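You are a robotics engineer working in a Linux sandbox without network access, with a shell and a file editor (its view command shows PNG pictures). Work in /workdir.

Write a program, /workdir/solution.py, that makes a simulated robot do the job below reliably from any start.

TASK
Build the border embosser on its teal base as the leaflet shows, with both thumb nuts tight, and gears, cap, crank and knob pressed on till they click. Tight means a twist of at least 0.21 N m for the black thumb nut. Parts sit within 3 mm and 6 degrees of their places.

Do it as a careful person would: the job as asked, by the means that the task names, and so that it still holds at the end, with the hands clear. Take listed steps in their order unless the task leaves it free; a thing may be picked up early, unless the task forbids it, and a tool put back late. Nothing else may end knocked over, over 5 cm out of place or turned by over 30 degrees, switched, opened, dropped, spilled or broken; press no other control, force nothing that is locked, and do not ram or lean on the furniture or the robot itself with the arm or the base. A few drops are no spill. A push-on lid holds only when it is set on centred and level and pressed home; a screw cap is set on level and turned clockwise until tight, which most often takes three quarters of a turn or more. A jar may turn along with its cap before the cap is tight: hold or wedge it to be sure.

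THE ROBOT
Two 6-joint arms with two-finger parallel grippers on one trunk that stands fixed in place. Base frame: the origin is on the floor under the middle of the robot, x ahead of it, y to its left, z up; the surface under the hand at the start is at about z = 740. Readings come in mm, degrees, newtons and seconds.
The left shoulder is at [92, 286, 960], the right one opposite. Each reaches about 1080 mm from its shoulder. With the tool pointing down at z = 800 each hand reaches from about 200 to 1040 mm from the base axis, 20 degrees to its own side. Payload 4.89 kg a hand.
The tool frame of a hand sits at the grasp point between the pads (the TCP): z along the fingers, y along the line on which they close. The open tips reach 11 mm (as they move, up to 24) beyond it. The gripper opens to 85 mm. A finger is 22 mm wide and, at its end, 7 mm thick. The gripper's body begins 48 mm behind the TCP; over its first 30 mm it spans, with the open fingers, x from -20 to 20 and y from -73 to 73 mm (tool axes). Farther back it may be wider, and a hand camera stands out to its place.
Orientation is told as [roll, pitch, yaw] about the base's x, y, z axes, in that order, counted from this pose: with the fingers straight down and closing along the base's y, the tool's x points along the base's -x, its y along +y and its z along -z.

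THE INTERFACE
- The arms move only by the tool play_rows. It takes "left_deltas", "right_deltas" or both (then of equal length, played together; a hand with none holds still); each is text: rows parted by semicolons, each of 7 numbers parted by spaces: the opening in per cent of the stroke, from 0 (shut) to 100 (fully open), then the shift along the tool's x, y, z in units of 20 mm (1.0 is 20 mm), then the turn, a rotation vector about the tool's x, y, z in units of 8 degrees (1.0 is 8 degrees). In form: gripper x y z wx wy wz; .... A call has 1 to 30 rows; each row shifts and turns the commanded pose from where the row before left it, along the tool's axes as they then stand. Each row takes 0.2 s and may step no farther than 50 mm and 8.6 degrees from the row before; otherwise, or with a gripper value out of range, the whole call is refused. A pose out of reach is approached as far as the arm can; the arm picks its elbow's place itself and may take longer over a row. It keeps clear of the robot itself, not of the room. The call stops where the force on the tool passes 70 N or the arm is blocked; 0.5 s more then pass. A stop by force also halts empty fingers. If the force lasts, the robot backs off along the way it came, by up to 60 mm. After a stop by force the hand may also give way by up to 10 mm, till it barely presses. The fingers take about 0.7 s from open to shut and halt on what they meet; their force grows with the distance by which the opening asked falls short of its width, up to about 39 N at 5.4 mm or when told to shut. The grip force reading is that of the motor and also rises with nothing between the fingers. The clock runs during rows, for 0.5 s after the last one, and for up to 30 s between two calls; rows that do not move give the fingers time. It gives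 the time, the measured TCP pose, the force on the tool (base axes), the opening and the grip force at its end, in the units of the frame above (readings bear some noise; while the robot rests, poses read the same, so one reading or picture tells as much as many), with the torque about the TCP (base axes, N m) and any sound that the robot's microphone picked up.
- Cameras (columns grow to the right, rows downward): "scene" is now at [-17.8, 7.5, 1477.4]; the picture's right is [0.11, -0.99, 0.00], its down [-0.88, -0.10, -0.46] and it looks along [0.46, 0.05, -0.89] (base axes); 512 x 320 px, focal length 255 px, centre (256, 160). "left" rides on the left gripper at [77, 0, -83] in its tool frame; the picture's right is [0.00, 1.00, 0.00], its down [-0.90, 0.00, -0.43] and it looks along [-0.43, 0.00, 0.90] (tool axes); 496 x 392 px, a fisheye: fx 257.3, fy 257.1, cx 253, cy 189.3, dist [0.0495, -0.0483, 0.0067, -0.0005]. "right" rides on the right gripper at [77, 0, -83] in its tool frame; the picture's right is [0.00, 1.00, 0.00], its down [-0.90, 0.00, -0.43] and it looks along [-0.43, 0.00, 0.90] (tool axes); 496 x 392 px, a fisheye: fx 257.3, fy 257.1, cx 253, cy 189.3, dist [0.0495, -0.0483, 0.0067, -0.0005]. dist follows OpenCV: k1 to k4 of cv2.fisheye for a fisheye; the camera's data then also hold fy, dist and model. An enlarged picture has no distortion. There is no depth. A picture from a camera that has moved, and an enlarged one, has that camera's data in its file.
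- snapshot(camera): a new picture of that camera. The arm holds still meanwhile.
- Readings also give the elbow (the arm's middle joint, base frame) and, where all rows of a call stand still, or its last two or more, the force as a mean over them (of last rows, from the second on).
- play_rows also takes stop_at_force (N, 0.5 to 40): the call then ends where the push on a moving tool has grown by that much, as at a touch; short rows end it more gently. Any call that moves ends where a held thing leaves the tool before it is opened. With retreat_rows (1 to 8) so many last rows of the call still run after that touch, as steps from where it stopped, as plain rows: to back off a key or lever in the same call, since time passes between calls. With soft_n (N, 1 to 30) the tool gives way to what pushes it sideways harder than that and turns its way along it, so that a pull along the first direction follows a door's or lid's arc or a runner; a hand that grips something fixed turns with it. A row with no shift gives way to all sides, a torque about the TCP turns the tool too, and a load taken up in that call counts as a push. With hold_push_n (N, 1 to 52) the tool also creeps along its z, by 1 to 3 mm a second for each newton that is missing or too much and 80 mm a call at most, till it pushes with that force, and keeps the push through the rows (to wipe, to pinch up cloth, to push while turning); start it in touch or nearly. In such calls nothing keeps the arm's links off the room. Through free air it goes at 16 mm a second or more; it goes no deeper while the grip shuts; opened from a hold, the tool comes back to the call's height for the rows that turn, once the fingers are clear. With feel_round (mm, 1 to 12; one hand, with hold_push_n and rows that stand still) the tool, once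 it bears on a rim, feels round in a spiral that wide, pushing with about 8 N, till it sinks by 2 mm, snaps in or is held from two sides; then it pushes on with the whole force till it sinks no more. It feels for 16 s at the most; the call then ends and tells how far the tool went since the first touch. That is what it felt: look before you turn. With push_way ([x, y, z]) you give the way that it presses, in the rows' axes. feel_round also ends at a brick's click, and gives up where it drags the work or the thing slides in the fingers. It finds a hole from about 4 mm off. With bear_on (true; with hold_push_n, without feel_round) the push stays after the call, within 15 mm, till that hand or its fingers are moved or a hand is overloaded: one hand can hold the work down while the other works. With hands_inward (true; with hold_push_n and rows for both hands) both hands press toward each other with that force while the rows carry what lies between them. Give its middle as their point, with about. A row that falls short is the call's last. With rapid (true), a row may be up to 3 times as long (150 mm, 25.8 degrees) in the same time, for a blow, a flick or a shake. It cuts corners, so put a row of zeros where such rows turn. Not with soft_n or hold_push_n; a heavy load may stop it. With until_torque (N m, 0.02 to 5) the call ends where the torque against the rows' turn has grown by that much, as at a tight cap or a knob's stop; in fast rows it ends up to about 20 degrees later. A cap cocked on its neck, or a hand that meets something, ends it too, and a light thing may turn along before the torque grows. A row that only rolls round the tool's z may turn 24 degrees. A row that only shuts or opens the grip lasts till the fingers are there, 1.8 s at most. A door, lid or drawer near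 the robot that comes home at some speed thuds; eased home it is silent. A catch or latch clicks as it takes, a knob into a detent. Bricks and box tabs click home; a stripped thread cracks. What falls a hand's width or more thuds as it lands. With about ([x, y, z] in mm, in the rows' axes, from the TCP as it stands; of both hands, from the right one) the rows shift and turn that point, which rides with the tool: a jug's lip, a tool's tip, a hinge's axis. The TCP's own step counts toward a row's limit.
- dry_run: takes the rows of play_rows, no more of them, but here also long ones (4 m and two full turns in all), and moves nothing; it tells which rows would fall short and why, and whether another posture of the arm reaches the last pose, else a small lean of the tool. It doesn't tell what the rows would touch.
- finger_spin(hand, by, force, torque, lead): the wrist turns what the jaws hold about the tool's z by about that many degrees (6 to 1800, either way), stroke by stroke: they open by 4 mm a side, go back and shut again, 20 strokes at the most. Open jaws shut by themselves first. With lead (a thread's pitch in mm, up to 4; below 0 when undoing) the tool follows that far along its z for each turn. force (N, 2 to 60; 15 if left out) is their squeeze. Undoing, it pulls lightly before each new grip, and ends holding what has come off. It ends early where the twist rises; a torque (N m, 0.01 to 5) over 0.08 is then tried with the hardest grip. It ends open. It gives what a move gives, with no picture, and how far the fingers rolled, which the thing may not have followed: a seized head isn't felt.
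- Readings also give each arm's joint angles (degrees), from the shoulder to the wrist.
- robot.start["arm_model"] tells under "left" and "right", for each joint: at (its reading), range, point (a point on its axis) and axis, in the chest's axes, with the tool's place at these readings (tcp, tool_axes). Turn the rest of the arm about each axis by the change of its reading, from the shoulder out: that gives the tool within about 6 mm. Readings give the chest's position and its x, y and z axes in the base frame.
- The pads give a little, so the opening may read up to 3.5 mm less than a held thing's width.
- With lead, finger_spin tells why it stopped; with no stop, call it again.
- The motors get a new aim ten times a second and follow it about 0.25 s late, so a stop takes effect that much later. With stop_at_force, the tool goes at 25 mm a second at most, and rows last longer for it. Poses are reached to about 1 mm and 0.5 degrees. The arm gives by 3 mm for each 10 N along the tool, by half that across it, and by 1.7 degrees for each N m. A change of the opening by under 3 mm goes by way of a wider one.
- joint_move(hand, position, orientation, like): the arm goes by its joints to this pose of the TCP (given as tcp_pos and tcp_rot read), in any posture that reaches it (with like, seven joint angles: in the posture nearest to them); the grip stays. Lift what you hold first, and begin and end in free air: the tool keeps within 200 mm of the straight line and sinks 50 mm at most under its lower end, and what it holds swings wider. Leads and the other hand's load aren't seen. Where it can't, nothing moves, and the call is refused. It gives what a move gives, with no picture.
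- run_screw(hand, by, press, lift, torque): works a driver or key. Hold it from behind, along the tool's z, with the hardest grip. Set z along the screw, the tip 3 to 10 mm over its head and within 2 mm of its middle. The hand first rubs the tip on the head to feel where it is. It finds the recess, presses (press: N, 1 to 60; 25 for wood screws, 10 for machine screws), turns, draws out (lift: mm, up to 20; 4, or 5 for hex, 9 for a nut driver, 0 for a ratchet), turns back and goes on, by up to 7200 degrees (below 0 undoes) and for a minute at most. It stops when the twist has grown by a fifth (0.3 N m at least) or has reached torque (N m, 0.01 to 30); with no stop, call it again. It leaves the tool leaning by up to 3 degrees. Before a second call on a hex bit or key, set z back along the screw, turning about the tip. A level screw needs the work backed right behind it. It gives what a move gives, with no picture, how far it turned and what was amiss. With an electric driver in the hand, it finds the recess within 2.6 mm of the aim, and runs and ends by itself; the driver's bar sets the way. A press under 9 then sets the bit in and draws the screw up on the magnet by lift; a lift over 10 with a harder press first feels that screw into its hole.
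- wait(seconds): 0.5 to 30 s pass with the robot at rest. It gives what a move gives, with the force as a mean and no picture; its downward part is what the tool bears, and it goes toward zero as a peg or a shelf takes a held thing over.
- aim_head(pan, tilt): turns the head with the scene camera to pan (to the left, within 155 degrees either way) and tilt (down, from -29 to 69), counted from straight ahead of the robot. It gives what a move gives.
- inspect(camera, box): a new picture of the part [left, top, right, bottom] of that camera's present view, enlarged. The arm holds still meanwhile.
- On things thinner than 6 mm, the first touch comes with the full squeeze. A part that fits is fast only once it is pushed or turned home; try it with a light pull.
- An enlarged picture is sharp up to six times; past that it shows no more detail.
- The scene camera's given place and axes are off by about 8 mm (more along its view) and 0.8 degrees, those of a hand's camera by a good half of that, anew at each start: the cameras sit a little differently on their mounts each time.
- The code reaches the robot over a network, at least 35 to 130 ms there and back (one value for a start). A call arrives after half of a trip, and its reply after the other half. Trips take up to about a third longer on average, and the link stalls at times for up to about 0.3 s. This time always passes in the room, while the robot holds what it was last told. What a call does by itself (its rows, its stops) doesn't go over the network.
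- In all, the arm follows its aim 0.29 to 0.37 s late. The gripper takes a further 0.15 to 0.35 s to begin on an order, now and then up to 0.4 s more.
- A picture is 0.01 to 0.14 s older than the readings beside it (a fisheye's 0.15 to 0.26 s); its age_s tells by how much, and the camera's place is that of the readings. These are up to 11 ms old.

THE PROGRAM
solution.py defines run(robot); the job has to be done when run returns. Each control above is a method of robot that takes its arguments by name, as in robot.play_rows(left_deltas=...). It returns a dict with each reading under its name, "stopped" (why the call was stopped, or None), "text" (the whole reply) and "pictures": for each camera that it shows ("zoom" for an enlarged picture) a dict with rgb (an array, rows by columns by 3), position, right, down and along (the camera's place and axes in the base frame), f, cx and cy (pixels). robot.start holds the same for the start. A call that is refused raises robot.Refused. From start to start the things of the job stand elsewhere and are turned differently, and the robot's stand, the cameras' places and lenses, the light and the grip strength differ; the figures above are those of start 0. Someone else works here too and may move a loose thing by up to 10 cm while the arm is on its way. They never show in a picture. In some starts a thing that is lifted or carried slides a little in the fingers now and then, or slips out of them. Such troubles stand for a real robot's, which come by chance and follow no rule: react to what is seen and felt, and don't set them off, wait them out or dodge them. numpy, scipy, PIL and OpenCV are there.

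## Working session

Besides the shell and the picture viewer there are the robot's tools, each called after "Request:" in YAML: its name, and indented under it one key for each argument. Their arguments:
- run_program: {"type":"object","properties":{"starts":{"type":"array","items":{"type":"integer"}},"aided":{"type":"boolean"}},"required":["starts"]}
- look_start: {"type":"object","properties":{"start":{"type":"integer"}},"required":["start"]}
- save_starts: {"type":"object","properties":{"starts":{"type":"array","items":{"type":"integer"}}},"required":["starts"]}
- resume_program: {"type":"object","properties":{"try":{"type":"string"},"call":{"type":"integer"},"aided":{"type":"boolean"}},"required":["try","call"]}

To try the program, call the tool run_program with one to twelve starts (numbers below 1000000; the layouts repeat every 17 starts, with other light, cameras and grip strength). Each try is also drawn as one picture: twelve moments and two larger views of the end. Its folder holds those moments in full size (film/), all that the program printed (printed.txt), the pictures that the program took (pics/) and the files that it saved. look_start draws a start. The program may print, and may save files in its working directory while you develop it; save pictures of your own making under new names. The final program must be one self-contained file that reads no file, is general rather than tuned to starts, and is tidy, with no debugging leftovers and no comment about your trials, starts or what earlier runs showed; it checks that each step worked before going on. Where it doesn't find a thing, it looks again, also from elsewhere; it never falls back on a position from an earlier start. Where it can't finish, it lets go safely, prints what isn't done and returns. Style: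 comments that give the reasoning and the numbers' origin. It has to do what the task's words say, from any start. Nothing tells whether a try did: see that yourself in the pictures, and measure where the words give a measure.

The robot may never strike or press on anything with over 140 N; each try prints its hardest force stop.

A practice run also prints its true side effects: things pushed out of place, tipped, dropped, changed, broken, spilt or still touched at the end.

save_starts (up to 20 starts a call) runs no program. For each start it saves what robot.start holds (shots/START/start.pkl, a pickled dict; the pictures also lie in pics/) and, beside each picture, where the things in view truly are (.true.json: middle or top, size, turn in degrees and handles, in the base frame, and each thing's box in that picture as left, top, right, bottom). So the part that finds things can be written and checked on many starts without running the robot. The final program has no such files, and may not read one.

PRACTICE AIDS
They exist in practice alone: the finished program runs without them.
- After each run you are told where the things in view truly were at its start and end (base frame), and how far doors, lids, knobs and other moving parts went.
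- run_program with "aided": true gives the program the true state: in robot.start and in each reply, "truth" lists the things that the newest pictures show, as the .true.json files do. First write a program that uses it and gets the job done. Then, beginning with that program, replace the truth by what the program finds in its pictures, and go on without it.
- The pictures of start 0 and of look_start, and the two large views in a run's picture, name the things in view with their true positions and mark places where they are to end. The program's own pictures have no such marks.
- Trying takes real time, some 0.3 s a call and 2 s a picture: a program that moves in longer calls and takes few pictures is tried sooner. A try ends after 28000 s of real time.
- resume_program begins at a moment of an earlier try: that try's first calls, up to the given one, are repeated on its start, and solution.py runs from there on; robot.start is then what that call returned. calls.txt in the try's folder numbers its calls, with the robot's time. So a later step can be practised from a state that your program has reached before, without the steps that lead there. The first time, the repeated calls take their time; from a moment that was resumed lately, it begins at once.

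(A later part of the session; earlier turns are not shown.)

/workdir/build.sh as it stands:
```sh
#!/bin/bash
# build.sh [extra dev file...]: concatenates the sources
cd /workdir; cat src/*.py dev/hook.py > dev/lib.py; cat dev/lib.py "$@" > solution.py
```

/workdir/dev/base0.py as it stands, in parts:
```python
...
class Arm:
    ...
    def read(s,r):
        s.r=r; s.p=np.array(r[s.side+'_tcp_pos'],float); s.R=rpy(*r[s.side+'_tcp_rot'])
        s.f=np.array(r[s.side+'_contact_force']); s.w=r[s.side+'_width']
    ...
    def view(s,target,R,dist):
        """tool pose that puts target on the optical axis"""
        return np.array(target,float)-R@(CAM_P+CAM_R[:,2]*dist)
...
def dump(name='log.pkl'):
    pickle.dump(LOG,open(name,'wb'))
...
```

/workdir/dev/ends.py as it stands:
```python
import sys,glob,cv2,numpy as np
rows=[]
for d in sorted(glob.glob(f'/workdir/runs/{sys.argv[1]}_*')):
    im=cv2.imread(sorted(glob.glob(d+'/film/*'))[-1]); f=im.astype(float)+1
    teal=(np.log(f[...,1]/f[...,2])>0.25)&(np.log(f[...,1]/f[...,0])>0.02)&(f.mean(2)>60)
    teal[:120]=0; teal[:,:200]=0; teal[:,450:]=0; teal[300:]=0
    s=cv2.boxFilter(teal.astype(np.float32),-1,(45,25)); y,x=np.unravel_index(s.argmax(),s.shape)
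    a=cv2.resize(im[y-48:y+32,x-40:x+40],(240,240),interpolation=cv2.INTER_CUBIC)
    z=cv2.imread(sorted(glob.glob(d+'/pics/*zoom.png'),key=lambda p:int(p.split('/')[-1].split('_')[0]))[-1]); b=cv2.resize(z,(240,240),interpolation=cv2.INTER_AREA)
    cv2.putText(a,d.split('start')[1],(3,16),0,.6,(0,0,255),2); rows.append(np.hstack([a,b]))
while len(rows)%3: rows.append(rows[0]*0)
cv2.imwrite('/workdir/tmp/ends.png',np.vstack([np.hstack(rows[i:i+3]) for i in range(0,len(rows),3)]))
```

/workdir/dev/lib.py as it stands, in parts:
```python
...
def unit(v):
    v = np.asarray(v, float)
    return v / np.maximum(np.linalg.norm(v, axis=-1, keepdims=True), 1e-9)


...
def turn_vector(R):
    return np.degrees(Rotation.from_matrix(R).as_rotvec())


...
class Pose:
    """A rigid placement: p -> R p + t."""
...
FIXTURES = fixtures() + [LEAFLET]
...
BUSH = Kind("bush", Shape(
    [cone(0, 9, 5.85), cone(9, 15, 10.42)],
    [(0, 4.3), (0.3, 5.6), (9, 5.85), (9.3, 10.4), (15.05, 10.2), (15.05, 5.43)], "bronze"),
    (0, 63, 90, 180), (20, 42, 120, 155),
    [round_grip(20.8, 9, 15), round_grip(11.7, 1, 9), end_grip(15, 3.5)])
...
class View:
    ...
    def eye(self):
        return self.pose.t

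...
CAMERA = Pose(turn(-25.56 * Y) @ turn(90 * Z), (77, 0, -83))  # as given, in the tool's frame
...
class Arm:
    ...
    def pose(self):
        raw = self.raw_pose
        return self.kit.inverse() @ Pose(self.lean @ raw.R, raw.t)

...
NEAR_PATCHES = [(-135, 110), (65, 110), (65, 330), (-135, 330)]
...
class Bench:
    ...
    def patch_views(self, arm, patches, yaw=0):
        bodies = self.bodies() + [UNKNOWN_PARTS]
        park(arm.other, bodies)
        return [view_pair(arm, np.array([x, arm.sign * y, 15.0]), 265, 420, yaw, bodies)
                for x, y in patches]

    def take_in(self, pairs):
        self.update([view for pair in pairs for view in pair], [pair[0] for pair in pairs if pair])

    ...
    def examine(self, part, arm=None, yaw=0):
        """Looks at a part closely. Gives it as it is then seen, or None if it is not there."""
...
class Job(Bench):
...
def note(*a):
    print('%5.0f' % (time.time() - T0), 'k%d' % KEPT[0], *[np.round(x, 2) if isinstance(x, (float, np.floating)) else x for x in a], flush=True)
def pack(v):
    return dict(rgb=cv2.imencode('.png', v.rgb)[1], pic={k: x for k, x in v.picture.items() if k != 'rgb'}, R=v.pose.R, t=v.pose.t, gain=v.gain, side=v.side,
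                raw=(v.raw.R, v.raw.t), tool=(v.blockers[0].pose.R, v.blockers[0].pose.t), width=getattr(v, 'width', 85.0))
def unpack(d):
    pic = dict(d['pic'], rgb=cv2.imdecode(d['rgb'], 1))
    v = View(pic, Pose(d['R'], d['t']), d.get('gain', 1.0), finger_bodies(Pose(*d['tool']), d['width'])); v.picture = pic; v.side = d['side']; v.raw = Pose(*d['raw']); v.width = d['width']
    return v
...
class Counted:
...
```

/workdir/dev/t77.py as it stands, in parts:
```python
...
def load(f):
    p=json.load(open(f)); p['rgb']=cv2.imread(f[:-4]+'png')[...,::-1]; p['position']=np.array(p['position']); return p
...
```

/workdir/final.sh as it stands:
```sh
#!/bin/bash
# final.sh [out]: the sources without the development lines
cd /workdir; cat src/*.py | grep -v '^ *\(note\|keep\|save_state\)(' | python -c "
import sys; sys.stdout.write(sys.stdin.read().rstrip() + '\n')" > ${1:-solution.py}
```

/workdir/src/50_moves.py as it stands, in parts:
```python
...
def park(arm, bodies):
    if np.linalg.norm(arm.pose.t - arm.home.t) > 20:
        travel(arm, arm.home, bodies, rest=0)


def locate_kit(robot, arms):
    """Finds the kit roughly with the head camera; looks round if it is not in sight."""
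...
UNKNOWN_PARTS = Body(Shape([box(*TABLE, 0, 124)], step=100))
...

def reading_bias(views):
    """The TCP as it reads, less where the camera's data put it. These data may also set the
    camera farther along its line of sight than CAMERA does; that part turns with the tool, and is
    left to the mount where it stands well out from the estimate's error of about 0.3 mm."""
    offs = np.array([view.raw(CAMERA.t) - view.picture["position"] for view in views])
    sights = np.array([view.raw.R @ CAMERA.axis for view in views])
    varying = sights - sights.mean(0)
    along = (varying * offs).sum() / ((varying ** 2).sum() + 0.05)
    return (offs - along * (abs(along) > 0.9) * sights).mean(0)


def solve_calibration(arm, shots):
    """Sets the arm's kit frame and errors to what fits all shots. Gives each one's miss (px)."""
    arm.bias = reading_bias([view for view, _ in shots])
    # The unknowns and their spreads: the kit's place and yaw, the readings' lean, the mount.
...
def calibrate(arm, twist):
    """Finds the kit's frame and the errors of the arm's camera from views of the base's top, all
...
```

```bash
cd /workdir && sed -n 183,420p src/30_fit.py
```

```text
def springs(shifts, turns, R=np.eye(3)):
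    """The stiffness that goes with these spreads along and about the axes R."""
    frame = np.kron(np.eye(2), R)
    return frame @ np.diag(1 / np.r_[shifts, turns] ** 2.0) @ frame.T


RESTING = springs((5, 5, 0.1), (0.3, 0.3, 15))
FREE = springs((5, 5, 4), (12, 12, 15))


def fit(part, views, others, stiffness, reaches=(2.5, 1.8, 1.2, 0.8, 0.6), prior=None, pivot=None):
    """The part moved till its edges lie on those of the pictures. The stiffness holds it near
    the prior pose; it acts on the pivot, a point of the part."""
    part, prior = Part(part.kind, part.pose), prior or part.pose
    pivot = part.shape.centre if pivot is None else pivot
    blockers = [in_the_way(view, part, others) for view in views]
    for reach in reaches:
        sightings = []
        for view, near in zip(views, blockers):
            points, tangents = seen_edges(view, part, near)
            pixels = max(1.5, reach / view.pixel_size(part.centre))
            if len(points) >= 8:
                sightings.append((view, pixels, points, *view.find_edges(points, tangents, pixels)))
        if sightings:
            about = part.pose(pivot)
            pull = np.r_[prior(pivot) - about, turn_vector(prior.R @ part.pose.R.T)]
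            part.pose = pose_step(sightings, about, stiffness, pull) @ part.pose
    return judge(part, views, others)


def best_of(parts):
    return max(parts, key=lambda part: part.score)


def share_in_sight(view, part, others):
    points, _ = seen_edges(view, part)
    return unhidden(view, points, in_the_way(view, part, others)).mean()


def resting(kind, R, place, level):
    """The part turned by R, with its middle over place and its lowest point on the level."""
    t = place - R @ kind.shape.centre
    return Part(kind, Pose(R, (t[0], t[1], level - (kind.shape.hull @ R[2]).min())))


def levels_near(part):
    """The heights of what may bear the part: the table, the board or the base."""
    return sorted(set(ground(part.centre + 1.3 * (part.pose(part.shape.hull) - part.centre))))


def on_sight_line(view, pixel, kind, R, level):
    height = resting(kind, R, np.zeros(3), level).centre[2]
    return resting(kind, R, view.on_level(pixel, height), level)


def misfit(part, others):
    """By how much the part would float or sink into what is round it."""
    gap = clearance(part.pose(part.shape.skin)[None], 0, others)[0]
    return max(abs(gap) - 1, 0)


def fit_loose(part, views, others):
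    """Fits a part that lies about. The pictures tell a small part's tilt only to a few degrees,
    so a plain rest on the level is preferred wherever it fits nearly as well."""
    part = fit(part, views, others[1:], FREE)
    options = [part]
    for rest in part.kind.rests:
        R = part.pose.R
        if part.kind.period:
            down = min((rest[2], rest[2] * (-1, -1, 1))[:360 // part.kind.period],
                       key=lambda way: -way @ R[2])
        else:
            down = np.r_[unit(R[2, :2] + 1e-6) * np.hypot(*rest[2, :2]), rest[2, 2]]
        off = angle_between(down, R[2])
        if off < 14:
            R = turn(off * unit(np.cross(R @ down, Z))) @ R
            level = min(levels_near(part), key=lambda z: abs(z - part.lowest))
            options.append(fit(resting(part.kind, R, part.centre, level), views, others[1:],
                               RESTING, (1.2, 0.8, 0.6)))
            options[-1].score += 0.07 * abs(options[-1].score)
    for option in options:
        option.score -= 6 * misfit(option, others)
    return best_of(options)


def shortlist(guesses):
    """The three best guesses, and the best at each tilt, as the first match tells tilts badly."""
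    guesses, tilts = sorted(guesses, key=lambda guess: -guess.score), set()
    for k, guess in enumerate(guesses):
        tilt = tuple(guess.pose.R[2, 1:].round(2))
        if (k < 3 or tilt not in tilts) and guess.score > max(8, 0.6 * guesses[0].score):
            yield guess
        tilts.add(tilt)


def search(kind, view, pixels, views, others):
    """The best ways in which a part of this kind can lie with its middle on one of the pixels."""
    middle, guesses = pixels.mean(0), []
    level = ground(view.on_level(middle, BOARD_TOP))
    for R in kind.orientations:
        totals = agreement(view, on_sight_line(view, middle, kind, R, level), pixels - middle, 1.3)
        guesses.append(on_sight_line(view, pixels[totals.argmax()], kind, R, level))
        guesses[-1].score = totals.max()
    return [fit_loose(on_sight_line(view, view.project(guess.centre), kind, guess.pose.R, level),
                      views, others)
            for guess in shortlist(guesses) for level in levels_near(guess)]


def search_bridge(view, views, others):
    """The bridge is too long for the plain search, but it is the only teal thing off the base.
    One of its ends may be out of the picture, so it is laid against each end of the patch. Across
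    a corner of the base it shows as two patches, so the two largest are also tried as one."""
    teal = ndimage.binary_opening(view.speaks_for("teal") > 0.5, iterations=2)
    labels, count = ndimage.label(teal)
    patches = sorted((labels == k for k in range(1, count + 1)), key=np.count_nonzero)
    ways = list(itertools.product(patches, (0, BOARD_TOP, BRIDGE_START.t[2])))
    ways += [(patches[-1] | patches[-2], BASE_TOP)] if count > 1 else []
    found = []
    for patch, level in ways:
        spots = view.on_level(view.grid(2)[patch], level + BRIDGE.shape.height)
        (x, y), sides, angle = cv2.minAreaRect(spots[:, :2].astype(np.float32))
        if min(sides) < 25 or max(sides) < 90:
            continue
        # Its two ends look alike; it is taken to have turned the shorter way.
        R = turn(wrap(angle + 90 * (sides[0] > sides[1]), 180) * Z)
        for side in (1, -1):
            place = (x, y, 0) + side * (BRIDGE.shape.half[0, 1] - max(sides) / 2) * R[:, 1]
            part = fit(resting(BRIDGE, R, place, level), views, others[1:], FREE, (9, 6, 4, 4))
            found.append(fit_loose(part, views, others))
    return found


def search_aloft(kind, views, others):
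    """Looks for a part that has fallen on what is built, and so may lie at any height and tilt:
    round the free spots that show the most of its colour in all views."""
    shape, found = kind.shape, []
    spots = np.array(list(itertools.product(*map(spread, (*BASE[::2], BASE_TOP), (*BASE[1::2], 150),
                                                 (3, 3, 3)))))
    gaps = clearance(spots[:, None], 0, others)
    spots = spots[(gaps > 3) & (gaps < min(shape.reach, 29))]
    worth = np.ones(len(spots))
    for view in views:
        blur = 0.25 * shape.reach / view.pixel_size(spots.mean(0))
        evidence = cv2.GaussianBlur(view.speaks_for(kind.colour), (0, 0), min(blur, 12))
        pixels = view.project(spots)
        seen = view.inside(pixels)
        x, y = (pixels[seen] / 2).astype(int).T
        worth[~seen], worth[seen] = -1, np.minimum(worth[seen], evidence[y, x])
    for _ in range(6):
        spot = spots[worth.argmax()]
        worth[np.linalg.norm(spots - spot, axis=1) < 0.7 * shape.reach] = -1
        guesses = [Part(kind, Pose(R, spot - R @ shape.centre)) for R in kind.orientations]
        moves = 1.5 * np.array(list(itertools.product(range(-4, 5), repeat=3)))
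        for guess in guesses:
            totals = sum(agreement(v, guess, v.project(spot + moves) - v.project(spot), 1.3)
                         for v in views)
            guess.pose, guess.score = guess.pose.shifted(moves[totals.argmax()]), totals.max()
        found += [fit(guess, views, others[1:], FREE) for guess in shortlist(guesses)]
    parts = [body for body in others if body not in FIXTURES]
    return [part for part in found if not any(part.overlaps(p) for p in parts)]


def search_bridge_aloft(views, others):
    """Looks for the bridge on what is built, where it is teal on teal: at any turn and lean, and
    at the heights of the base's top, of the guides' sides and of their tops."""
    view, guesses = views[0], []
    spots = np.array(list(itertools.product(spread(-90, 80, 4), spread(-120, 120, 4), [0])))
    for height, lean, yaw in itertools.product((32, 52, 75), range(-60, 61, 30), range(-90, 90, 6)):
        R, middles = turn(yaw * Z) @ turn(lean * Y), spots + height * Z
        guess = Part(BRIDGE, Pose(R, height * Z - R @ BRIDGE.shape.centre))
        totals = agreement(view, guess, view.project(middles) - view.project(height * Z), 2.5)
        guess.pose, guess.score = guess.pose.shifted(spots[totals.argmax()]), totals.max()
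        guesses.append(guess)
    found = sorted(guesses, key=lambda guess: -guess.score)[:24]
    for reaches in ((9, 6, 4, 4), (6, 4, 2.5, 1.8), (1.8, 1.2, 0.8, 0.6)):
        found = [fit(part, views, others[1:], FREE, reaches) for part in found]
        found = sorted(found, key=lambda part: -part.score)[:len(found) // 2]
    # Sunk into the base, its edges would fit those of the base.
    return [part for part in found if clearance(part.pose(part.shape.skin)[None], 0, others) > -3]


def blobs(view, known):
    """The patches of the picture that neither the bare table nor the known bodies explain."""
    pixels = view.grid(2)
    far = (view.eye + 2000 * view.rays(pixels)).reshape(-1, 3)
    edges = cv2.dilate(view.creases[0].astype(np.uint8), np.ones((2, 2)))[::2, ::2]
    rim, (lines, covered) = view.board_rim[::2, ::2], np.zeros((2, *edges.shape), np.uint8)
    for body in FIXTURES[2:-1] + known:
        corners = view.project(body.pose(body.shape.hull)) / 2
        outline = cv2.convexHull(corners.clip(-999, 999).astype(np.int32))
        cv2.polylines(lines, [outline], True, 1, 5)
        if body not in LEVELS:
            cv2.fillConvexPoly(lines, outline, 1)
            if isinstance(body, Part):
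                cv2.fillConvexPoly(covered, outline, 1)
                cv2.polylines(covered, [outline], True, 1, 3)
    coloured = np.maximum.reduce([view.speaks_for(colour)
                                  for colour in ("bronze", "yellow", "red", "black", "white")])
    coloured = cv2.morphologyEx((coloured > 0.5).astype(np.uint8), cv2.MORPH_OPEN, np.ones((4, 4)))
    mask = (edges & ~lines & ~rim | coloured & ~covered) & view.over_table
    mask[view.blockers[0].hides(view.eye, far, -2).reshape(mask.shape)] = 0
    size = 2 * view.pixel_size(view.on_level(view.centre, 0))
    disc = cv2.getStructuringElement(cv2.MORPH_ELLIPSE, (int(8 / size) | 1,) * 2)
    # The board's rim may be what closes a part's outline.
    closed = cv2.morphologyEx(mask, cv2.MORPH_CLOSE, disc) > 0
    solid = ndimage.binary_fill_holes(closed | rim) & (closed | ~rim)
    solid = cv2.morphologyEx(solid.astype(np.uint8), cv2.MORPH_OPEN, disc)
    labels, count = ndimage.label(cv2.dilate(solid, disc))
    # The smallest part, the cap, covers 190 square mm.
    return [labels == k for k in range(1, count + 1) if solid[labels == k].sum() * size ** 2 > 70]


def candidates(kinds, view, views, known):
    """All that the view's unexplained patches could be."""
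    found = search_bridge(view, views, FIXTURES + known) if BRIDGE in kinds else []
    for patch in blobs(view, known):
        spot = view.on_level(view.grid(2)[patch].mean(0), BOARD_TOP)
        seeing = [v for v in views if v.inside(v.project(spot), -20)]
        size = 2 * view.pixel_size(spot)
        # The middle of a part that leans on the leaflet may show against the print.
        beyond = (ndimage.distance_transform_edt(~patch) * size < 20) & ~view.over_table
        pixels = view.grid(2)[patch | beyond]
        if size < 1.2:
            pixels = pixels[(pixels // 2 % round(1.6 / size + 0.01) == 0).all(1)]
        for kind in kinds:
            colour = f"lit {kind.colour}" if kind.colour in ("bronze", "brass") else kind.colour
            plain = kind.colour in ("steel", "white", "bronze", "brass")
            fitting = (view.speaks_for(colour)[patch] > (-0.3 if plain else 0.3)).sum() * size ** 2
            # A part shows at least about a third of its area in its own colour.
            enough = max(250 if colour == "steel" else 60, 0.25 * kind.shape.reach ** 2)
            if fitting > enough and kind is not BRIDGE:
                found += search(kind, view, pixels, seeing, FIXTURES + known)
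    return found


def convincing(part, sharp=0.45):
    """Shadows have edges too, and steel's colour: with few edges, a part has to stand out."""
```

```bash
cd /workdir && cat > dev/r7.py <<'E'

_solve = solve_calibration
def solve_calibration(arm, shots):
    m = _solve(arm, shots)
    note('solve', arm.side, len(shots), np.array(m), arm.kit.t, turn_vector(arm.lean), arm.mount, arm.bias)
    pickle.dump((arm.kit.R, arm.kit.t, [(pack(v), e) for v, e in shots]), open(f'cal_{arm.side}.pkl', 'wb'))
    return m
def run(robot):
    job = Job(Counted(robot))
    locate_kit(job.robot, job.arms)
    for arm in job.arms:
        park(arm.other, FIXTURES + [UNKNOWN_PARTS])
        if arm.side == 'right':
            calibrate(arm, 0)
            job.take_in(job.patch_views(arm, NEAR_PATCHES[-1:], 0))
            note([(p.kind.name, p.pose.t, p.sharp) for p in job.loose])
            for p in [p for p in job.loose if p.kind is BUSH][:1]:
                p = job.examine(p)
                note(p.pose.t, p.pose.tilt, arm.kit(p.pose.t))
E
./build.sh dev/r7.py
```

```text
(no output)
```

Request:
run_program:
  starts: [194]
  aided: true

```text
start 194: the program ran to its end; ended at 51 s after 38 calls; force stops 0; side effects: none; picture: runs/043_start194/film.png
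truly, at the start (base frame, mm): bronze bush middle [273.0, 118.0, 747.0], turned -24.0 degrees; bronze bush middle [561.0, 296.0, 748.0], turned -26.0 degrees; bronze bush middle [406.0, -324.0, 747.0], turned -175.0 degrees; brass pattern roller middle [496.0, 154.0, 806.0], turned 143.0 degrees; black pressure roller middle [251.0, -193.0, 791.0], turned 113.0 degrees; white strip guide middle [413.0, 380.0, 764.0], turned 123.0 degrees; spacer tube middle [379.0, 324.0, 777.0], turned 76.0 degrees; white strip guide middle [253.0, 2.0, 746.0], turned -102.0 degrees; spacer tube middle [550.0, -134.0, 777.0], turned -36.0 degrees; teal bridge plate middle [347.0, 30.0, 764.0], turned -90.0 degrees; black thumb nut middle [274.0, 219.0, 754.0], turned 88.0 degrees; black thumb nut middle [562.0, 79.0, 751.0], turned -56.0 degrees; orange gear middle [253.0, -99.0, 748.0], turned -145.0 degrees; yellow gear middle [335.0, 387.0, 748.0], turned -85.0 degrees; black spindle cap middle [455.0, 265.0, 757.0], turned 172.0 degrees; silver crank middle [461.0, -220.0, 766.0], turned 20.0 degrees
truly, at the end (base frame, mm): bronze bush middle [251.0, 36.0, 747.0], turned 105.0 degrees; bronze bush middle [273.0, 118.0, 747.0], turned -24.0 degrees; bronze bush middle [561.0, 296.0, 748.0], turned -26.0 degrees; bronze bush middle [406.0, -324.0, 747.0], turned -175.0 degrees; brass pattern roller middle [496.0, 154.0, 806.0], turned 143.0 degrees; black pressure roller middle [251.0, -193.0, 791.0], turned 113.0 degrees; white strip guide middle [413.0, 380.0, 764.0], turned 123.0 degrees; spacer tube middle [379.0, 324.0, 777.0], turned 76.0 degrees; white strip guide middle [253.0, 2.0, 746.0], turned -102.0 degrees; spacer tube middle [550.0, -134.0, 777.0], turned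 -36.0 degrees; teal bridge plate middle [347.0, 30.0, 764.0], turned -90.0 degrees; black thumb nut middle [274.0, 219.0, 754.0], turned 88.0 degrees; black thumb nut middle [562.0, 79.0, 751.0], turned -56.0 degrees; orange gear middle [253.0, -99.0, 748.0], turned -145.0 degrees; yellow gear middle [335.0, 387.0, 748.0], turned -85.0 degrees; black spindle cap middle [455.0, 265.0, 757.0], turned 172.0 degrees
    7 k0 solve right 1 [0.09] [472.53  27.92 733.15] [ 0.  0. -0.] [-0.01  0.76 -2.56 -0.03 -0.02 -0.01] [ 2.81 -0.13  1.4 ]
   10 k0 solve right 2 [0.12 0.13] [476.28  28.87 734.78] [ 0.01 -0.02  0.06] [-1.62 -0.17 -4.79 -0.18 -0.26 -0.44] [ 2.63 -0.05  1.82]
   12 k0 solve right 3 [0.1  0.13 0.12] [479.72  27.27 741.52] [-0.02 -0.01  0.06] [ -3.77   0.06 -11.5   -0.03  -0.28   0.03] [2.2  0.14 2.31]
   14 k0 solve right 4 [0.09 0.15 0.15 0.1 ] [479.47  27.68 741.3 ] [-0.02 -0.02  0.07] [ -3.33   0.27 -11.14  -0.05  -0.32   0.01] [2.22 0.19 2.26]
   17 k0 solve right 5 [0.11 0.15 0.14 0.11 0.17] [478.33  30.23 744.07] [-0.03  0.02  0.07] [ -3.9    2.45 -11.53  -0.06  -0.31   0.01] [0.69 0.54 4.72]
   20 k0 solve right 6 [0.11 0.15 0.16 0.11 0.19 0.16] [476.96  30.16 746.14] [-0.12  0.09  0.07] [ -4.2    2.07 -11.94  -0.17  -0.28   0.  ] [-0.47  0.5   6.51]
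   25 k0 solve right 7 [0.13 0.13 0.18 0.13 0.18 0.15 0.16] [476.82  30.01 746.67] [-0.11  0.09  0.09] [ -4.35   2.03 -12.06  -0.19  -0.25   0.02] [-0.58  0.29  6.96]
   25 k0 calibrated right 7 [0.13 0.13 0.18 0.13 0.18 0.15 0.16] [476.82  30.01 746.67] [-0.11  0.09  0.09] [ -4.35   2.03 -12.06  -0.19  -0.25   0.02] [-0.58  0.29  6.96]
   36 k1 [('black roller', array([-225.92, -223.65,    0.02]), np.float64(0.8317802015127609)), ('bush', array([ -70.78, -354.76,    0.02]), np.float64(0.8896437239046563)), ('crank', array([ -44.04, -260.34,   14.03]), np.float64(0.6460648971875308))]
   44 k2 examined bush [ -70.73 -354.75    7.52] 0 [('bush', array([0.38, 0.47, 0.06]), 0, 0.89, 0.85)]
   44 k2 [ -70.32 -354.31    0.07] 0.04 [ 406.27 -324.25  746.75]
```

```bash
cd /workdir && cp tmp/final_v2.py solution.py; ls runs/043*; grep -h "calibrated" runs/040_*/printed.txt runs/039_*/printed.txt | cut -c1-220 | head -20
```

```text
cal_right.pkl
calls.txt
film
film.png
k001_update.pkl
k002_update.pkl
pics
printed.txt
solution.py
   29 k0 calibrated left 7 [0.2  0.16 0.18 0.14 0.21 0.28 0.23] [776.72  30.9  739.25] [0.07 0.03 0.03] [ 4.67 -0.58 -2.66 -0.19 -0.81 -0.14] [-0.54  0.17 -0.36]
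   92 k0 calibrated right 7 [0.22 0.22 0.26 0.22 0.21 0.24 0.16] [776.74  29.96 740.1 ] [-0.15 -0.02 -0.01] [ 3.35 -4.85 -5.62  0.07  0.14  0.28] [0.13 0.36 0.5 ]
   33 k0 calibrated left 7 [0.15 0.12 0.17 0.2  0.17 0.17 0.16] [426.88 -69.74 739.84] [ 0.03  0.02 -0.07] [ 4.55  0.35  3.73  0.34 -0.07  0.28] [ 0.53 -0.12 -0.38]
   90 k0 calibrated right 7 [0.16 0.17 0.29 0.2  0.13 0.25 0.2 ] [427.05 -69.7  740.53] [ 0.06 -0.06 -0.12] [ 3.66 -0.68  2.68  0.46  0.15 -0.44] [-0.12 -0.46  0.51]
   31 k0 calibrated left 7 [0.16 0.1  0.15 0.17 0.15 0.12 0.19] [477.01  30.19 740.02] [0.03 0.01 0.19] [  6.69  -4.59 -12.05   0.09   0.23  -0.14] [ 0.53  0.38 -0.3 ]
   91 k0 calibrated right 7 [0.2  0.2  0.16 0.18 0.16 0.14 0.16] [477.23  30.17 740.29] [ 0.01 -0.03  0.16] [ 5.69 -2.22  1.57 -0.27 -0.45  0.7 ] [ 0.36 -0.48  0.65]
   32 k0 calibrated left 7 [0.23 0.14 0.13 0.17 0.12 0.11 0.22] [477.25  79.73 740.03] [ 0.02 -0.14 -0.05] [-0.22  0.48  2.89  0.08 -0.07  0.21] [-0.69 -0.01 -0.46]
   88 k0 calibrated right 7 [0.21 0.16 0.15 0.22 0.16 0.15 0.15] [476.93  79.59 740.24] [ 0.   -0.07 -0.04] [ 2.11  1.46  3.33 -0.08  0.25  0.16] [-0.13  0.68  0.69]
   31 k0 calibrated left 7 [0.19 0.15 0.14 0.13 0.21 0.14 0.2 ] [727.38 -19.68 740.  ] [ 0.07 -0.1  -0.01] [-0.3   1.99  0.39 -0.29  0.09  0.26] [-0.75  0.38 -0.49]
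   94 k0 calibrated right 7 [0.24 0.17 0.18 0.18 0.21 0.18 0.16] [727.02 -20.03 739.92] [-0.05 -0.01  0.03] [ 0.39  3.26  3.73 -0.05  0.16 -0.35] [0.23 0.59 0.73]
   31 k0 calibrated left 7 [0.18 0.13 0.23 0.17 0.19 0.27 0.22] [476.76  30.33 739.85] [-0.02  0.03  0.07] [ 2.43  2.11  3.22 -0.12 -0.19  0.41] [-0.05  0.87 -0.46]
   86 k0 calibrated right 7 [0.1  0.14 0.15 0.14 0.15 0.11 0.13] [477.05  30.14 739.73] [-0.06 -0.05  0.06] [-0.48 -0.35  2.63 -0.39 -0.2   0.35] [ 0.66 -0.09  0.84]
   30 k0 calibrated left 7 [0.16 0.21 0.21 0.19 0.16 0.17 0.24] [527.21  80.14 739.43] [ 0.05 -0.04  0.04] [-3.35  1.6  -1.24 -0.12 -0.15  0.22] [ 0.7   0.14 -0.55]
   92 k0 calibrated right 7 [0.14 0.16 0.14 0.12 0.14 0.14 0.13] [526.71  79.81 739.75] [-0.01  0.02  0.02] [-0.68 -1.18  3.26 -0.46 -0.21  0.28] [-0.07 -0.59  0.79]
   32 k0 calibrated left 7 [0.18 0.13 0.23 0.16 0.14 0.13 0.18] [527.27 -20.22 740.36] [-0.02 -0.12  0.03] [-2.09  2.81  3.31 -0.12  0.16  0.35] [ 0.48 -0.42 -0.38]
   87 k0 calibrated right 7 [0.14 0.18 0.21 0.19 0.21 0.28 0.36] [526.96 -20.25 739.3 ] [-0.01 -0.02 -0.  ] [ 2.45 -1.33  1.41 -0.32 -0.43 -0.22] [-0.48 -0.41  0.61]
   19 k0 calibrated left 7 [0.15 0.14 0.16 0.13 0.17 0.1  0.16] [426.99  80.22 739.79] [ 0.04 -0.1  -0.03] [-2.97 -4.41 -1.23 -0.48  0.67 -0.34]
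   54 k0 calibrated right 7 [0.22 0.24 0.19 0.23 0.25 0.18 0.15] [427.17  80.2  739.78] [ 0.02 -0.18 -0.1 ] [-3.64  1.38  4.58 -0.   -0.23  0.25]
   20 k0 calibrated left 7 [0.34 0.19 0.23 0.19 0.23 0.19 0.18] [476.44  29.96 742.52] [-0.02 -0.03  0.14] [  6.47  -5.11 -12.48  -0.     0.27  -0.16]
   55 k0 calibrated right 7 [0.15 0.17 0.2  0.22 0.15 0.21 0.27] [477.36  30.16 739.71] [ 0.05 -0.09  0.19] [ 4.69 -2.06  2.07 -0.24 -0.27  0.67]
```

```bash
cd /workdir && cat > dev/t80.py <<'E'
import sys,glob,pickle; sys.path[:0]=['/workdir','/workdir/dev']
from lib import *
sets={}
sets['194r']=[d for d,e in pickle.load(open('runs/043_start194/cal_right.pkl','rb'))[2]]
for f in sorted(glob.glob('data/*.pkl')):
    try: D=pickle.load(open(f,'rb'))
    except Exception: continue
    if isinstance(D,dict) and 'calib' in D:
        for s in D['calib']: sets[f[5:-4]+s[0]]=D['calib'][s]
out={}
for n,ds in sets.items():
    Rs=np.array([d['raw'][0] for d in ds]); offs=np.array([Pose(*d['raw'])(CAMERA.t)-d['pic']['position'] for d in ds])
    out[n]=(Rs,offs)
    A=np.vstack([np.hstack([np.eye(3),R]) for R in Rs]); y=offs.ravel()
    x=np.linalg.lstsq(A,y,rcond=None)[0]
    W=np.diag(0.3/np.array([.6,.6,.6,3,3,3])); xr=np.linalg.lstsq(np.vstack([A,W]),np.r_[y,np.zeros(6)],rcond=None)[0]
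    print(n,len(ds),'mean',offs.mean(0),'sd',offs.std(0),'ls',x,'res',(A@x-y).std().round(2),'ridge',xr)
print(sets['194r'] and out['194r'][1])
pickle.dump(out,open('tmp/offs.pkl','wb'))
E
python3 dev/t80.py | cut -c1-230; ls runs/*_start177/ | head -20; grep -l reading_bias dev/*.py
```

```text
194r 7 mean [0.76 0.4  2.12] sd [2.05 1.75 0.54] ls [-0.57  0.16  0.2  -3.03 -0.   -1.97] res 0.15 ridge [-0.54  0.15  0.12 -3.01  0.   -2.04]
17l 7 mean [ 0.16 -0.85 -0.62] sd [0.15 0.23 0.1 ] ls [ 0.24 -0.81 -1.    0.12 -0.08 -0.39] res 0.15 ridge [ 0.2  -0.79 -0.52  0.1  -0.09  0.08]
17r 7 mean [-0.78 -0.27  0.59] sd [0.13 0.24 0.11] ls [-0.67 -0.22  0.29  0.22 -0.08 -0.31] res 0.12 ridge [-0.63 -0.21  0.14  0.24 -0.08 -0.46]
18l 7 mean [-0.31  0.56 -0.37] sd [0.14 0.13 0.09] ls [-0.24  0.55 -0.35  0.15  0.01  0.02] res 0.1 ridge [-0.24  0.52 -0.18  0.15  0.02  0.18]
18r 7 mean [0.43 0.1  0.57] sd [0.15 0.1  0.13] ls [ 0.48  0.1   0.01  0.05 -0.01 -0.57] res 0.11 ridge [ 0.46  0.1   0.03  0.04 -0.01 -0.55]
19l 7 mean [-0.75  0.2  -0.37] sd [0.22 0.13 0.14] ls [-0.66  0.17 -0.6   0.17  0.04 -0.23] res 0.14 ridge [-0.65  0.16 -0.32  0.18  0.05  0.03]
19r 7 mean [0.24 0.58 0.61] sd [0.17 0.13 0.18] ls [ 0.23  0.63  1.01  0.03 -0.08  0.41] res 0.15 ridge [ 0.25  0.59  0.52  0.04 -0.06 -0.07]
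20l 7 mean [ 0.59  0.25 -0.52] sd [0.18 0.06 0.08] ls [ 0.62  0.25 -0.17  0.11 -0.02  0.35] res 0.1 ridge [ 0.59  0.24 -0.08  0.09 -0.01  0.44]
20r 7 mean [-0.02 -0.72  0.79] sd [0.24 0.26 0.12] ls [ 0.01 -0.64  1.07  0.1  -0.14  0.29] res 0.19 ridge [ 0.04 -0.62  0.57  0.12 -0.15 -0.21]
21l 4 mean [-0.74 -0.28 -0.48] sd [0.12 0.06 0.14] ls [ -1.1  -16.74  -0.17  -0.32  16.46   0.37] res 0.09 ridge [-0.38 -0.01 -0.07  0.4  -0.26  0.37]
21r 7 mean [-0.29  0.39  0.67] sd [0.12 0.21 0.14] ls [-0.26  0.44  0.8   0.11 -0.09  0.13] res 0.15 ridge [-0.21  0.41  0.34  0.11 -0.07 -0.33]
22l 7 mean [-0.52  0.49 -0.35] sd [0.22 0.12 0.18] ls [-0.48  0.4   0.1   0.16  0.16  0.46] res 0.13 ridge [-0.45  0.38  0.03  0.17  0.16  0.39]
22r 6 mean [0.34 0.4  0.59] sd [0.26 0.16 0.13] ls [ 0.43  0.43  1.44  0.18 -0.01  0.86] res 0.13 ridge [ 0.42  0.4   0.3   0.26  0.01 -0.26]
23l 7 mean [ 0.12 -0.72 -0.43] sd [0.26 0.18 0.17] ls [ 0.29 -0.7  -1.11  0.29 -0.06 -0.69] res 0.13 ridge [ 0.25 -0.68 -0.57  0.27 -0.06 -0.16]
23r 7 mean [-0.69 -0.09  0.62] sd [0.11 0.19 0.14] ls [-0.66 -0.04  0.35  0.05 -0.1  -0.28] res 0.13 ridge [-0.62 -0.05  0.17  0.07 -0.1  -0.45]
24l 5 mean [ 0.37  0.54 -0.47] sd [0.13 0.08 0.09] ls [ 0.34  0.63 -0.74 -0.02 -0.11 -0.28] res 0.09 ridge [ 0.29  0.53 -0.37 -0.07 -0.04  0.08]
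24r 7 mean [ 0.56 -0.32  0.74] sd [0.2  0.18 0.06] ls [ 0.63 -0.33  0.84  0.15  0.05  0.1 ] res 0.14 ridge [ 0.62 -0.32  0.45  0.14  0.05 -0.28]
25l 7 mean [ 0.2  -0.5  -0.31] sd [0.14 0.17 0.19] ls [ 0.24 -0.55 -0.55  0.07  0.1  -0.24] res 0.15 ridge [ 0.21 -0.53 -0.28  0.06  0.09  0.02]
25r 7 mean [-0.57 -0.22  0.63] sd [0.16 0.13 0.17] ls [-0.49 -0.18  0.6   0.17 -0.06 -0.03] res 0.12 ridge [-0.45 -0.18  0.3   0.19 -0.06 -0.33]
26l 7 mean [-0.14  0.65 -0.33] sd [0.05 0.11 0.16] ls [-0.09  0.66 -0.33  0.1  -0.03  0.  ] res 0.11 ridge [-0.09  0.63 -0.17  0.09 -0.02  0.16]
26r 7 mean [0.56 0.13 0.56] sd [0.29 0.15 0.24] ls [0.67 0.13 0.77 0.25 0.04 0.21] res 0.19 ridge [ 0.66  0.12  0.42  0.24  0.05 -0.14]
27l 6 mean [-0.36  0.72 -0.4 ] sd [0.09 0.21 0.11] ls [-0.28  0.75 -0.46  0.16 -0.11 -0.06] res 0.11 ridge [-0.29  0.71 -0.09  0.16 -0.09  0.31]
27r 4 mean [0.53 0.26 0.69] sd [0.06 0.14 0.1 ] ls [ 0.54  5.86  0.67  0.01 -5.61 -0.03] res 0.1 ridge [ 0.26  0.01  0.32 -0.32  0.24 -0.31]
28l 7 mean [ 0.28 -0.73 -0.56] sd [0.17 0.14 0.12] ls [ 0.31 -0.75 -0.71  0.06  0.03 -0.16] res 0.14 ridge [ 0.28 -0.72 -0.37  0.04  0.02  0.18]
28r 7 mean [-0.68 -0.29  0.75] sd [0.23 0.17 0.08] ls [-0.61 -0.29  0.68  0.14  0.03 -0.07] res 0.15 ridge [-0.57 -0.29  0.34  0.16  0.03 -0.4 ]
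29l 7 mean [ 0.7  0.1 -0.4] sd [0.14 0.23 0.14] ls [ 0.74  0.11  0.16  0.14 -0.06  0.58] res 0.14 ridge [ 0.71  0.1   0.09  0.13 -0.05  0.51]
29r 7 mean [ 0.02 -0.51  0.53] sd [0.24 0.21 0.15] ls [ 0.16 -0.53  0.65  0.29  0.07  0.12] res 0.13 ridge [ 0.17 -0.51  0.34  0.29  0.06 -0.18]
30l 7 mean [ 0.49 -0.52 -0.41] sd [0.12 0.15 0.19] ls [ 0.56 -0.51 -0.54  0.12 -0.03 -0.13] res 0.14 ridge [ 0.52 -0.49 -0.27  0.1  -0.04  0.14]
30r 4 mean [-0.57 -0.47  0.68] sd [0.26 0.12 0.16] ls [ -0.06  10.56   0.07   0.51 -11.03  -0.65] res 0.14 ridge [-0.   -0.02  0.04  0.56 -0.45 -0.69]
31l 7 mean [ 0.76 -0.07 -0.47] sd [0.2  0.26 0.21] ls [ 0.87 -0.06 -0.26  0.24 -0.08  0.22] res 0.18 ridge [ 0.82 -0.06 -0.12  0.22 -0.07  0.36]
31r 7 mean [-0.17 -0.7   0.65] sd [0.17 0.04 0.19] ls [-0.12 -0.66  0.64  0.11 -0.06 -0.01] res 0.13 ridge [-0.1  -0.64  0.33  0.12 -0.07 -0.31]
32l 7 mean [ 0.04  0.58 -0.38] sd [0.18 0.22 0.13] ls [ 0.14  0.56 -0.29  0.21  0.01  0.09] res 0.14 ridge [ 0.12  0.53 -0.14  0.21  0.02  0.23]
32r 7 mean [ 0.52 -0.24  0.55] sd [0.12 0.15 0.07] ls [ 0.57 -0.18  0.51  0.1  -0.09 -0.05] res 0.1 ridge [ 0.55 -0.18  0.28  0.1  -0.09 -0.27]
33l 7 mean [ 0.78 -0.48 -0.6 ] sd [0.08 0.11 0.06] ls [ 0.81 -0.51 -0.5   0.07  0.05  0.1 ] res 0.07 ridge [ 0.76 -0.49 -0.25  0.05  0.04  0.35]
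33r 7 mean [-0.54 -0.56  0.98] sd [0.1  0.12 0.11] ls [-0.48 -0.54  1.02  0.12 -0.03  0.04] res 0.09 ridge [-0.43 -0.52  0.52  0.15 -0.04 -0.45]
[[ 2.81 -0.13  1.4 ]
 [ 2.45  0.02  2.23]
 [ 1.34  0.54  3.28]
 [ 2.31  0.35  2.13]
 [-0.08  3.13  2.1 ]
 [-3.55  1.89  1.71]
 [ 0.03 -2.98  1.97]]
runs/038_start177/:
calls.txt
film
film.png
pics
printed.txt
solution.py

runs/039_start177/:
calls.txt
film
film.png
k001_update.pkl
k002_update.pkl
k003_hover.pkl
k004_hand.pkl
k005_hand.pkl
k006_update.pkl
k007_base.pkl
k008_seat.pkl
dev/lib.py
```

```bash
cd /workdir && python3 - <<'E'
import glob,pickle,numpy as np
from scipy.spatial.transform import Rotation as Ro
np.set_printoptions(suppress=True,precision=1,linewidth=200)
rows=[]
for f in sorted(glob.glob('shots/*/start.pkl'),key=lambda f:int(f.split('/')[1])):
    s=pickle.load(open(f,'rb'))
    o=[]
    for side in('left','right'):
        R=Ro.from_euler('xyz',s[side+'_tcp_rot'],degrees=True).as_matrix()@np.diag([-1,1,-1.])
        o.append(np.array(s[side+'_tcp_pos'])+R@[77,0,-83]-s['pictures'][side]['position'])
    rows.append((f.split('/')[1],*o))
a=np.array([r[1:] for r in rows]); print(len(a),'sd',a.std(0),'max',abs(a).max(0))
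for r in rows:
    if max(abs(r[1]).max(),abs(r[2]).max())>1.3: print(r)
E
```

```text
78 sd [[0.5 0.5 0.3]
 [0.5 0.4 0.3]] max [[1.2 1.2 1.9]
 [1.3 0.9 3.1]]
('1002', array([ 0.5,  0.4, -0.6]), array([-1.1, -0.6,  3.1]))
('1046', array([ 0.5, -0.2, -0.4]), array([ 1.3, -0.5,  1.3]))
('1059', array([-1.2,  0.4,  1.9]), array([ 0.2, -0.7,  0.8]))
```

```bash
cd /workdir && python3 - <<'E'
import re
p='src/50_moves.py'; s=open(p).read()
a=s.index('def reading_bias(views):'); b=s.index('def solve_calibration')
s=s[:a]+'''def reading_bias(views):
    """The TCP as it reads, less where the camera's data put it. These data may also set the
    camera some mm away from CAMERA; that part turns with the tool, and is left to the mount
    where it stands well out from the readings' own error of under 1 mm."""
    offs = np.array([view.raw(CAMERA.t) - view.picture["position"] for view in views])
    # The tool tilts too little to part the two along z by the views alone. So their spreads,
    # 0.6 and 3 mm, are weighed against the views' scatter of 0.3 mm.
    rows = np.vstack([*(np.hstack([np.eye(3), view.raw.R]) for view in views),
                      np.diag(0.3 / np.repeat([0.6, 3], 3))])
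    both = np.linalg.lstsq(rows, np.r_[offs.ravel(), np.zeros(6)], rcond=None)[0]
    return both[:3] if np.linalg.norm(both[3:]) > 1.3 else offs.mean(0)


'''+s[b:]
open(p,'w').write(s)
E
./build.sh && cat > dev/t81.py <<'E'
import sys,glob,pickle; sys.path[:0]=['/workdir','/workdir/dev']
from lib import *
from types import SimpleNamespace as NS
R,t,sh=pickle.load(open('runs/043_start194/cal_right.pkl','rb'))
a=Arm.__new__(Arm); a.kit=Pose(R,t)
print(np.array(solve_calibration(a,[(unpack(d),e) for d,e in sh])),a.kit.t,a.mount,a.bias)
O=pickle.load(open('tmp/offs.pkl','rb'))
def est(Rs,offs): return reading_bias([NS(raw=Pose(R,np.zeros(3)),picture={'position':R@CAMERA.t-o}) for R,o in zip(Rs,offs)])
N={n:v for n,v in O.items() if n!='194r' and len(v[0])>=5}
print('changed ordinary:',[n for n,(Rs,o) in N.items() if abs(est(Rs,o)-o.mean(0)).max()>1e-6],len(N))
rng=np.random.default_rng(0)
for size in (0.5,1,1.5,2,3,5,8):
    e=[]
    for n,(Rs,o) in N.items():
        for k in range(20):
            d=size*unit(rng.normal(size=3)); e.append(abs(est(Rs,o+Rs@d)-o.mean(0)))
    print(size,'worst bias error',np.max(e,0))
E
python3 dev/t81.py; ./final.sh && python3 dev/lint.py solution.py; awk 'length>100' solution.py | wc -l; diff tmp/final_v2.py solution.py; cp solution.py tmp/final_v3.py; md5sum solution.py; for d in runs/041_start*; do echo $d $(stat -c %y $d/pics/000_scene.png $d/film.png | cut -c12-19); done
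```

```text
[0.13 0.13 0.18 0.13 0.18 0.15 0.16] [476.86  29.88 739.84] [ -4.36   2.04 -12.07  -0.19  -0.25   0.02] [-0.54  0.15  0.12]
changed ordinary: [] 31
0.5 worst bias error [0.42 0.42 0.49]
1 worst bias error [0.82 0.83 0.98]
1.5 worst bias error [0.71 0.62 1.47]
2 worst bias error [0.15 0.11 0.57]
3 worst bias error [0.15 0.11 0.59]
5 worst bias error [0.16 0.11 0.63]
8 worst bias error [0.16 0.12 0.64]
0
1595,1596c1595,1596
<     camera farther along its line of sight than CAMERA does; that part turns with the tool, and is
<     left to the mount where it stands well out from the estimate's error of about 0.3 mm."""
---
>     camera some mm away from CAMERA; that part turns with the tool, and is left to the mount
>     where it stands well out from the readings' own error of under 1 mm."""
1598,1601c1598,1603
<     sights = np.array([view.raw.R @ CAMERA.axis for view in views])
<     varying = sights - sights.mean(0)
<     along = (varying * offs).sum() / ((varying ** 2).sum() + 0.05)
<     return (offs - along * (abs(along) > 0.9) * sights).mean(0)
---
>     # The tool tilts too little to part the two along z by the views alone. So their spreads,
>     # 0.6 and 3 mm, are weighed against the views' scatter of 0.3 mm.
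>     rows = np.vstack([*(np.hstack([np.eye(3), view.raw.R]) for view in views),
>                       np.diag(0.3 / np.repeat([0.6, 3], 3))])
>     both = np.linalg.lstsq(rows, np.r_[offs.ravel(), np.zeros(6)], rcond=None)[0]
>     return both[:3] if np.linalg.norm(both[3:]) > 1.3 else offs.mean(0)
514d1d9d7631dc9b5c41542410ff2fc3  solution.py
runs/041_start185 00:00:00 00:00:00
runs/041_start186 00:00:00 00:00:00
runs/041_start187 00:00:00 00:00:00
runs/041_start188 00:00:00 00:00:00
runs/041_start189 00:00:00 00:00:00
runs/041_start190 00:00:00 00:00:00
runs/041_start191 00:00:00 00:00:00
runs/041_start192 00:00:00 00:00:00
runs/041_start193 00:00:00 00:00:00
runs/041_start194 00:00:00 00:00:00
```

Request:
run_program:
  starts: [194,1002]

```text
start 194: the program ran to its end; ended at 1234 s after 804 calls; force stops 0; side effects: none; picture: runs/044_start194/film.png
truly, at the start (base frame, mm): bronze bush middle [273.0, 118.0, 747.0], turned -24.0 degrees; bronze bush middle [561.0, 296.0, 748.0], turned -26.0 degrees; bronze bush middle [406.0, -324.0, 747.0], turned -175.0 degrees; brass pattern roller middle [496.0, 154.0, 806.0], turned 143.0 degrees; black pressure roller middle [251.0, -193.0, 791.0], turned 113.0 degrees; white strip guide middle [413.0, 380.0, 764.0], turned 123.0 degrees; spacer tube middle [379.0, 324.0, 777.0], turned 76.0 degrees; white strip guide middle [253.0, 2.0, 746.0], turned -102.0 degrees; spacer tube middle [550.0, -134.0, 777.0], turned -36.0 degrees; teal bridge plate middle [347.0, 30.0, 764.0], turned -90.0 degrees; black thumb nut middle [274.0, 219.0, 754.0], turned 88.0 degrees; black thumb nut middle [562.0, 79.0, 751.0], turned -56.0 degrees; orange gear middle [253.0, -99.0, 748.0],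 turned -145.0 degrees; yellow gear middle [335.0, 387.0, 748.0], turned -85.0 degrees; black spindle cap middle [455.0, 265.0, 757.0], turned 172.0 degrees; silver crank middle [461.0, -220.0, 766.0], turned 20.0 degrees
truly, at the end (base frame, mm): bronze bush middle [251.0, 36.0, 747.0], turned 105.0 degrees; bronze bush middle [475.0, 13.0, 766.0], turned -125.0 degrees; bronze bush middle [561.0, 296.0, 748.0], turned -26.0 degrees; brass pattern roller middle [475.0, 45.0, 814.0], turned 129.0 degrees; black pressure roller middle [476.0, 14.0, 810.0], turned -171.0 degrees; white strip guide middle [507.0, 29.0, 782.0], turned 91.0 degrees; spacer tube middle [475.0, 99.0, 793.0], turned 18.0 degrees; white strip guide middle [441.0, 30.0, 782.0], turned 90.0 degrees; spacer tube middle [474.0, -41.0, 793.0], turned -20.0 degrees; teal bridge plate middle [478.0, 30.0, 837.0], turned -87.0 degrees; black thumb nut middle [274.0, 219.0, 754.0], turned 88.0 degrees; black thumb nut middle [562.0, 79.0, 751.0], turned -55.0 degrees; orange gear middle [253.0, -99.0, 748.0], turned -145.0 degrees; yellow gear middle [335.0, 387.0, 748.0], turned -85.0 degrees; black spindle cap middle [455.0, 265.0, 757.0], turned 172.0 degrees; silver crank middle [461.0, -220.0, 766.0], turned 20.0 degrees
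bridge: the bridge does not come out
bridge: the bridge does not come out
bridge: the bridge does not come out
bridge: the bridge does not come out
bridge: the bridge does not come out
bridge: the bridge does not come out
bridge: the bridge does not come out
Stopped: the bridge could not be put in.
Not done: bridge, left bush in the bridge, right bush in the bridge, left thumb nut, right thumb nut, orange gear, yellow gear, cap, crank, knob.

start 1002: the program ran to its end; ended at 1622 s after 801 calls; force stops 0; side effects: none; picture: runs/044_start1002/film.png
truly, at the start (base frame, mm): bronze bush middle [372.0, 248.0, 758.0], turned -5.0 degrees; bronze bush middle [468.0, -220.0, 758.0], turned -54.0 degrees; bronze bush middle [281.0, 184.0, 747.0], turned 116.0 degrees; bronze bush middle [304.0, -283.0, 758.0], turned 137.0 degrees; brass pattern roller middle [492.0, 257.0, 806.0], turned 97.0 degrees; black pressure roller middle [403.0, -172.0, 802.0], turned -34.0 degrees; white strip guide middle [349.0, 197.0, 775.0], turned -134.0 degrees; spacer tube middle [400.0, 118.0, 777.0], turned 68.0 degrees; white strip guide middle [330.0, -172.0, 775.0], turned 162.0 degrees; spacer tube middle [381.0, -277.0, 777.0], turned -78.0 degrees; teal bridge plate middle [347.0, -20.0, 764.0], turned -90.0 degrees; black thumb nut middle [455.0, 328.0, 749.0], turned -2.0 degrees; black thumb nut middle [262.0, 74.0, 749.0], turned -43.0 degrees; orange gear middle [255.0, 13.0, 748.0], turned 127.0 degrees; yellow gear middle [362.0, 290.0, 759.0], turned -93.0 degrees; black spindle cap middle [545.0, 117.0, 757.0], turned -127.0 degrees
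truly, at the end (base frame, mm): bronze bush middle [476.0, -36.0, 765.0], turned -16.0 degrees; bronze bush middle [477.0, -4.0, 765.0], turned -19.0 degrees; bronze bush middle [477.0, -4.0, 827.0], turned 89.0 degrees; brass pattern roller middle [477.0, -4.0, 814.0], turned 71.0 degrees; black pressure roller middle [476.0, -36.0, 810.0], turned 28.0 degrees; white strip guide middle [510.0, -20.0, 782.0], turned -90.0 degrees; spacer tube middle [476.0, 50.0, 793.0], turned 37.0 degrees; white strip guide middle [444.0, -20.0, 782.0], turned -90.0 degrees; spacer tube middle [476.0, -90.0, 793.0], turned -17.0 degrees; teal bridge plate middle [477.0, -20.0, 824.0], turned -90.0 degrees; black thumb nut middle [477.0, 50.0, 838.0], turned -18.0 degrees; black thumb nut middle [477.0, -90.0, 838.0], turned -109.0 degrees; orange gear middle [477.0, -4.0, 844.0], turned 131.0 degrees; yellow gear middle [476.0, -36.0, 844.0], turned -168.0 degrees; black spindle cap middle [476.0, -36.0, 858.0], turned -170.0 degrees; silver crank middle [477.0, -28.0, 872.0], turned -90.0 degrees
The embosser is built.
```

```bash
cd /workdir && cmp solution.py tmp/final_v3.py && cmp solution.py runs/044_start1002/solution.py && echo same && timeout 40 python3 dev/ends.py 044; grep -n "does not come out" -B14 solution.py | head -50; for d in runs/041_start*; do echo $d: $(grep -c . $d/printed.txt); done
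```

```text
same
2551-            if arm.clicked and seat.top or self.seated(arm, seat):
2552-                return
2553-            self.lift_out(arm, seat)
2554-        raise Trouble(f"the {seat.name} does not go in")
2555-
2556-    def lift_out(self, arm, seat):
2557-        rise = seat.pose.t[2] + seat.entry + 22 - (arm.pose @ arm.load.pose).t[2]
2558-        start = arm.pose
2559-        # A harder pull would lift the base along with the part.
2560-        if arm.line(start.shifted(max(rise, 10) * Z), step=5, stop_at_force=10):
2561-            if width_fits(arm, arm.grasp):
2562-                arm.line(start, step=3, stop_at_force=15)
2563-            self.let_go(arm)
2564-            self.withdraw(arm)
2565:            raise Trouble(f"the {seat.name} does not come out")
runs/041_start185: 1
runs/041_start186: 2
runs/041_start187: 5
runs/041_start188: 2
runs/041_start189: 1
runs/041_start190: 1
runs/041_start191: 2
runs/041_start192: 1
runs/041_start193: 1
runs/041_start194: 15
```

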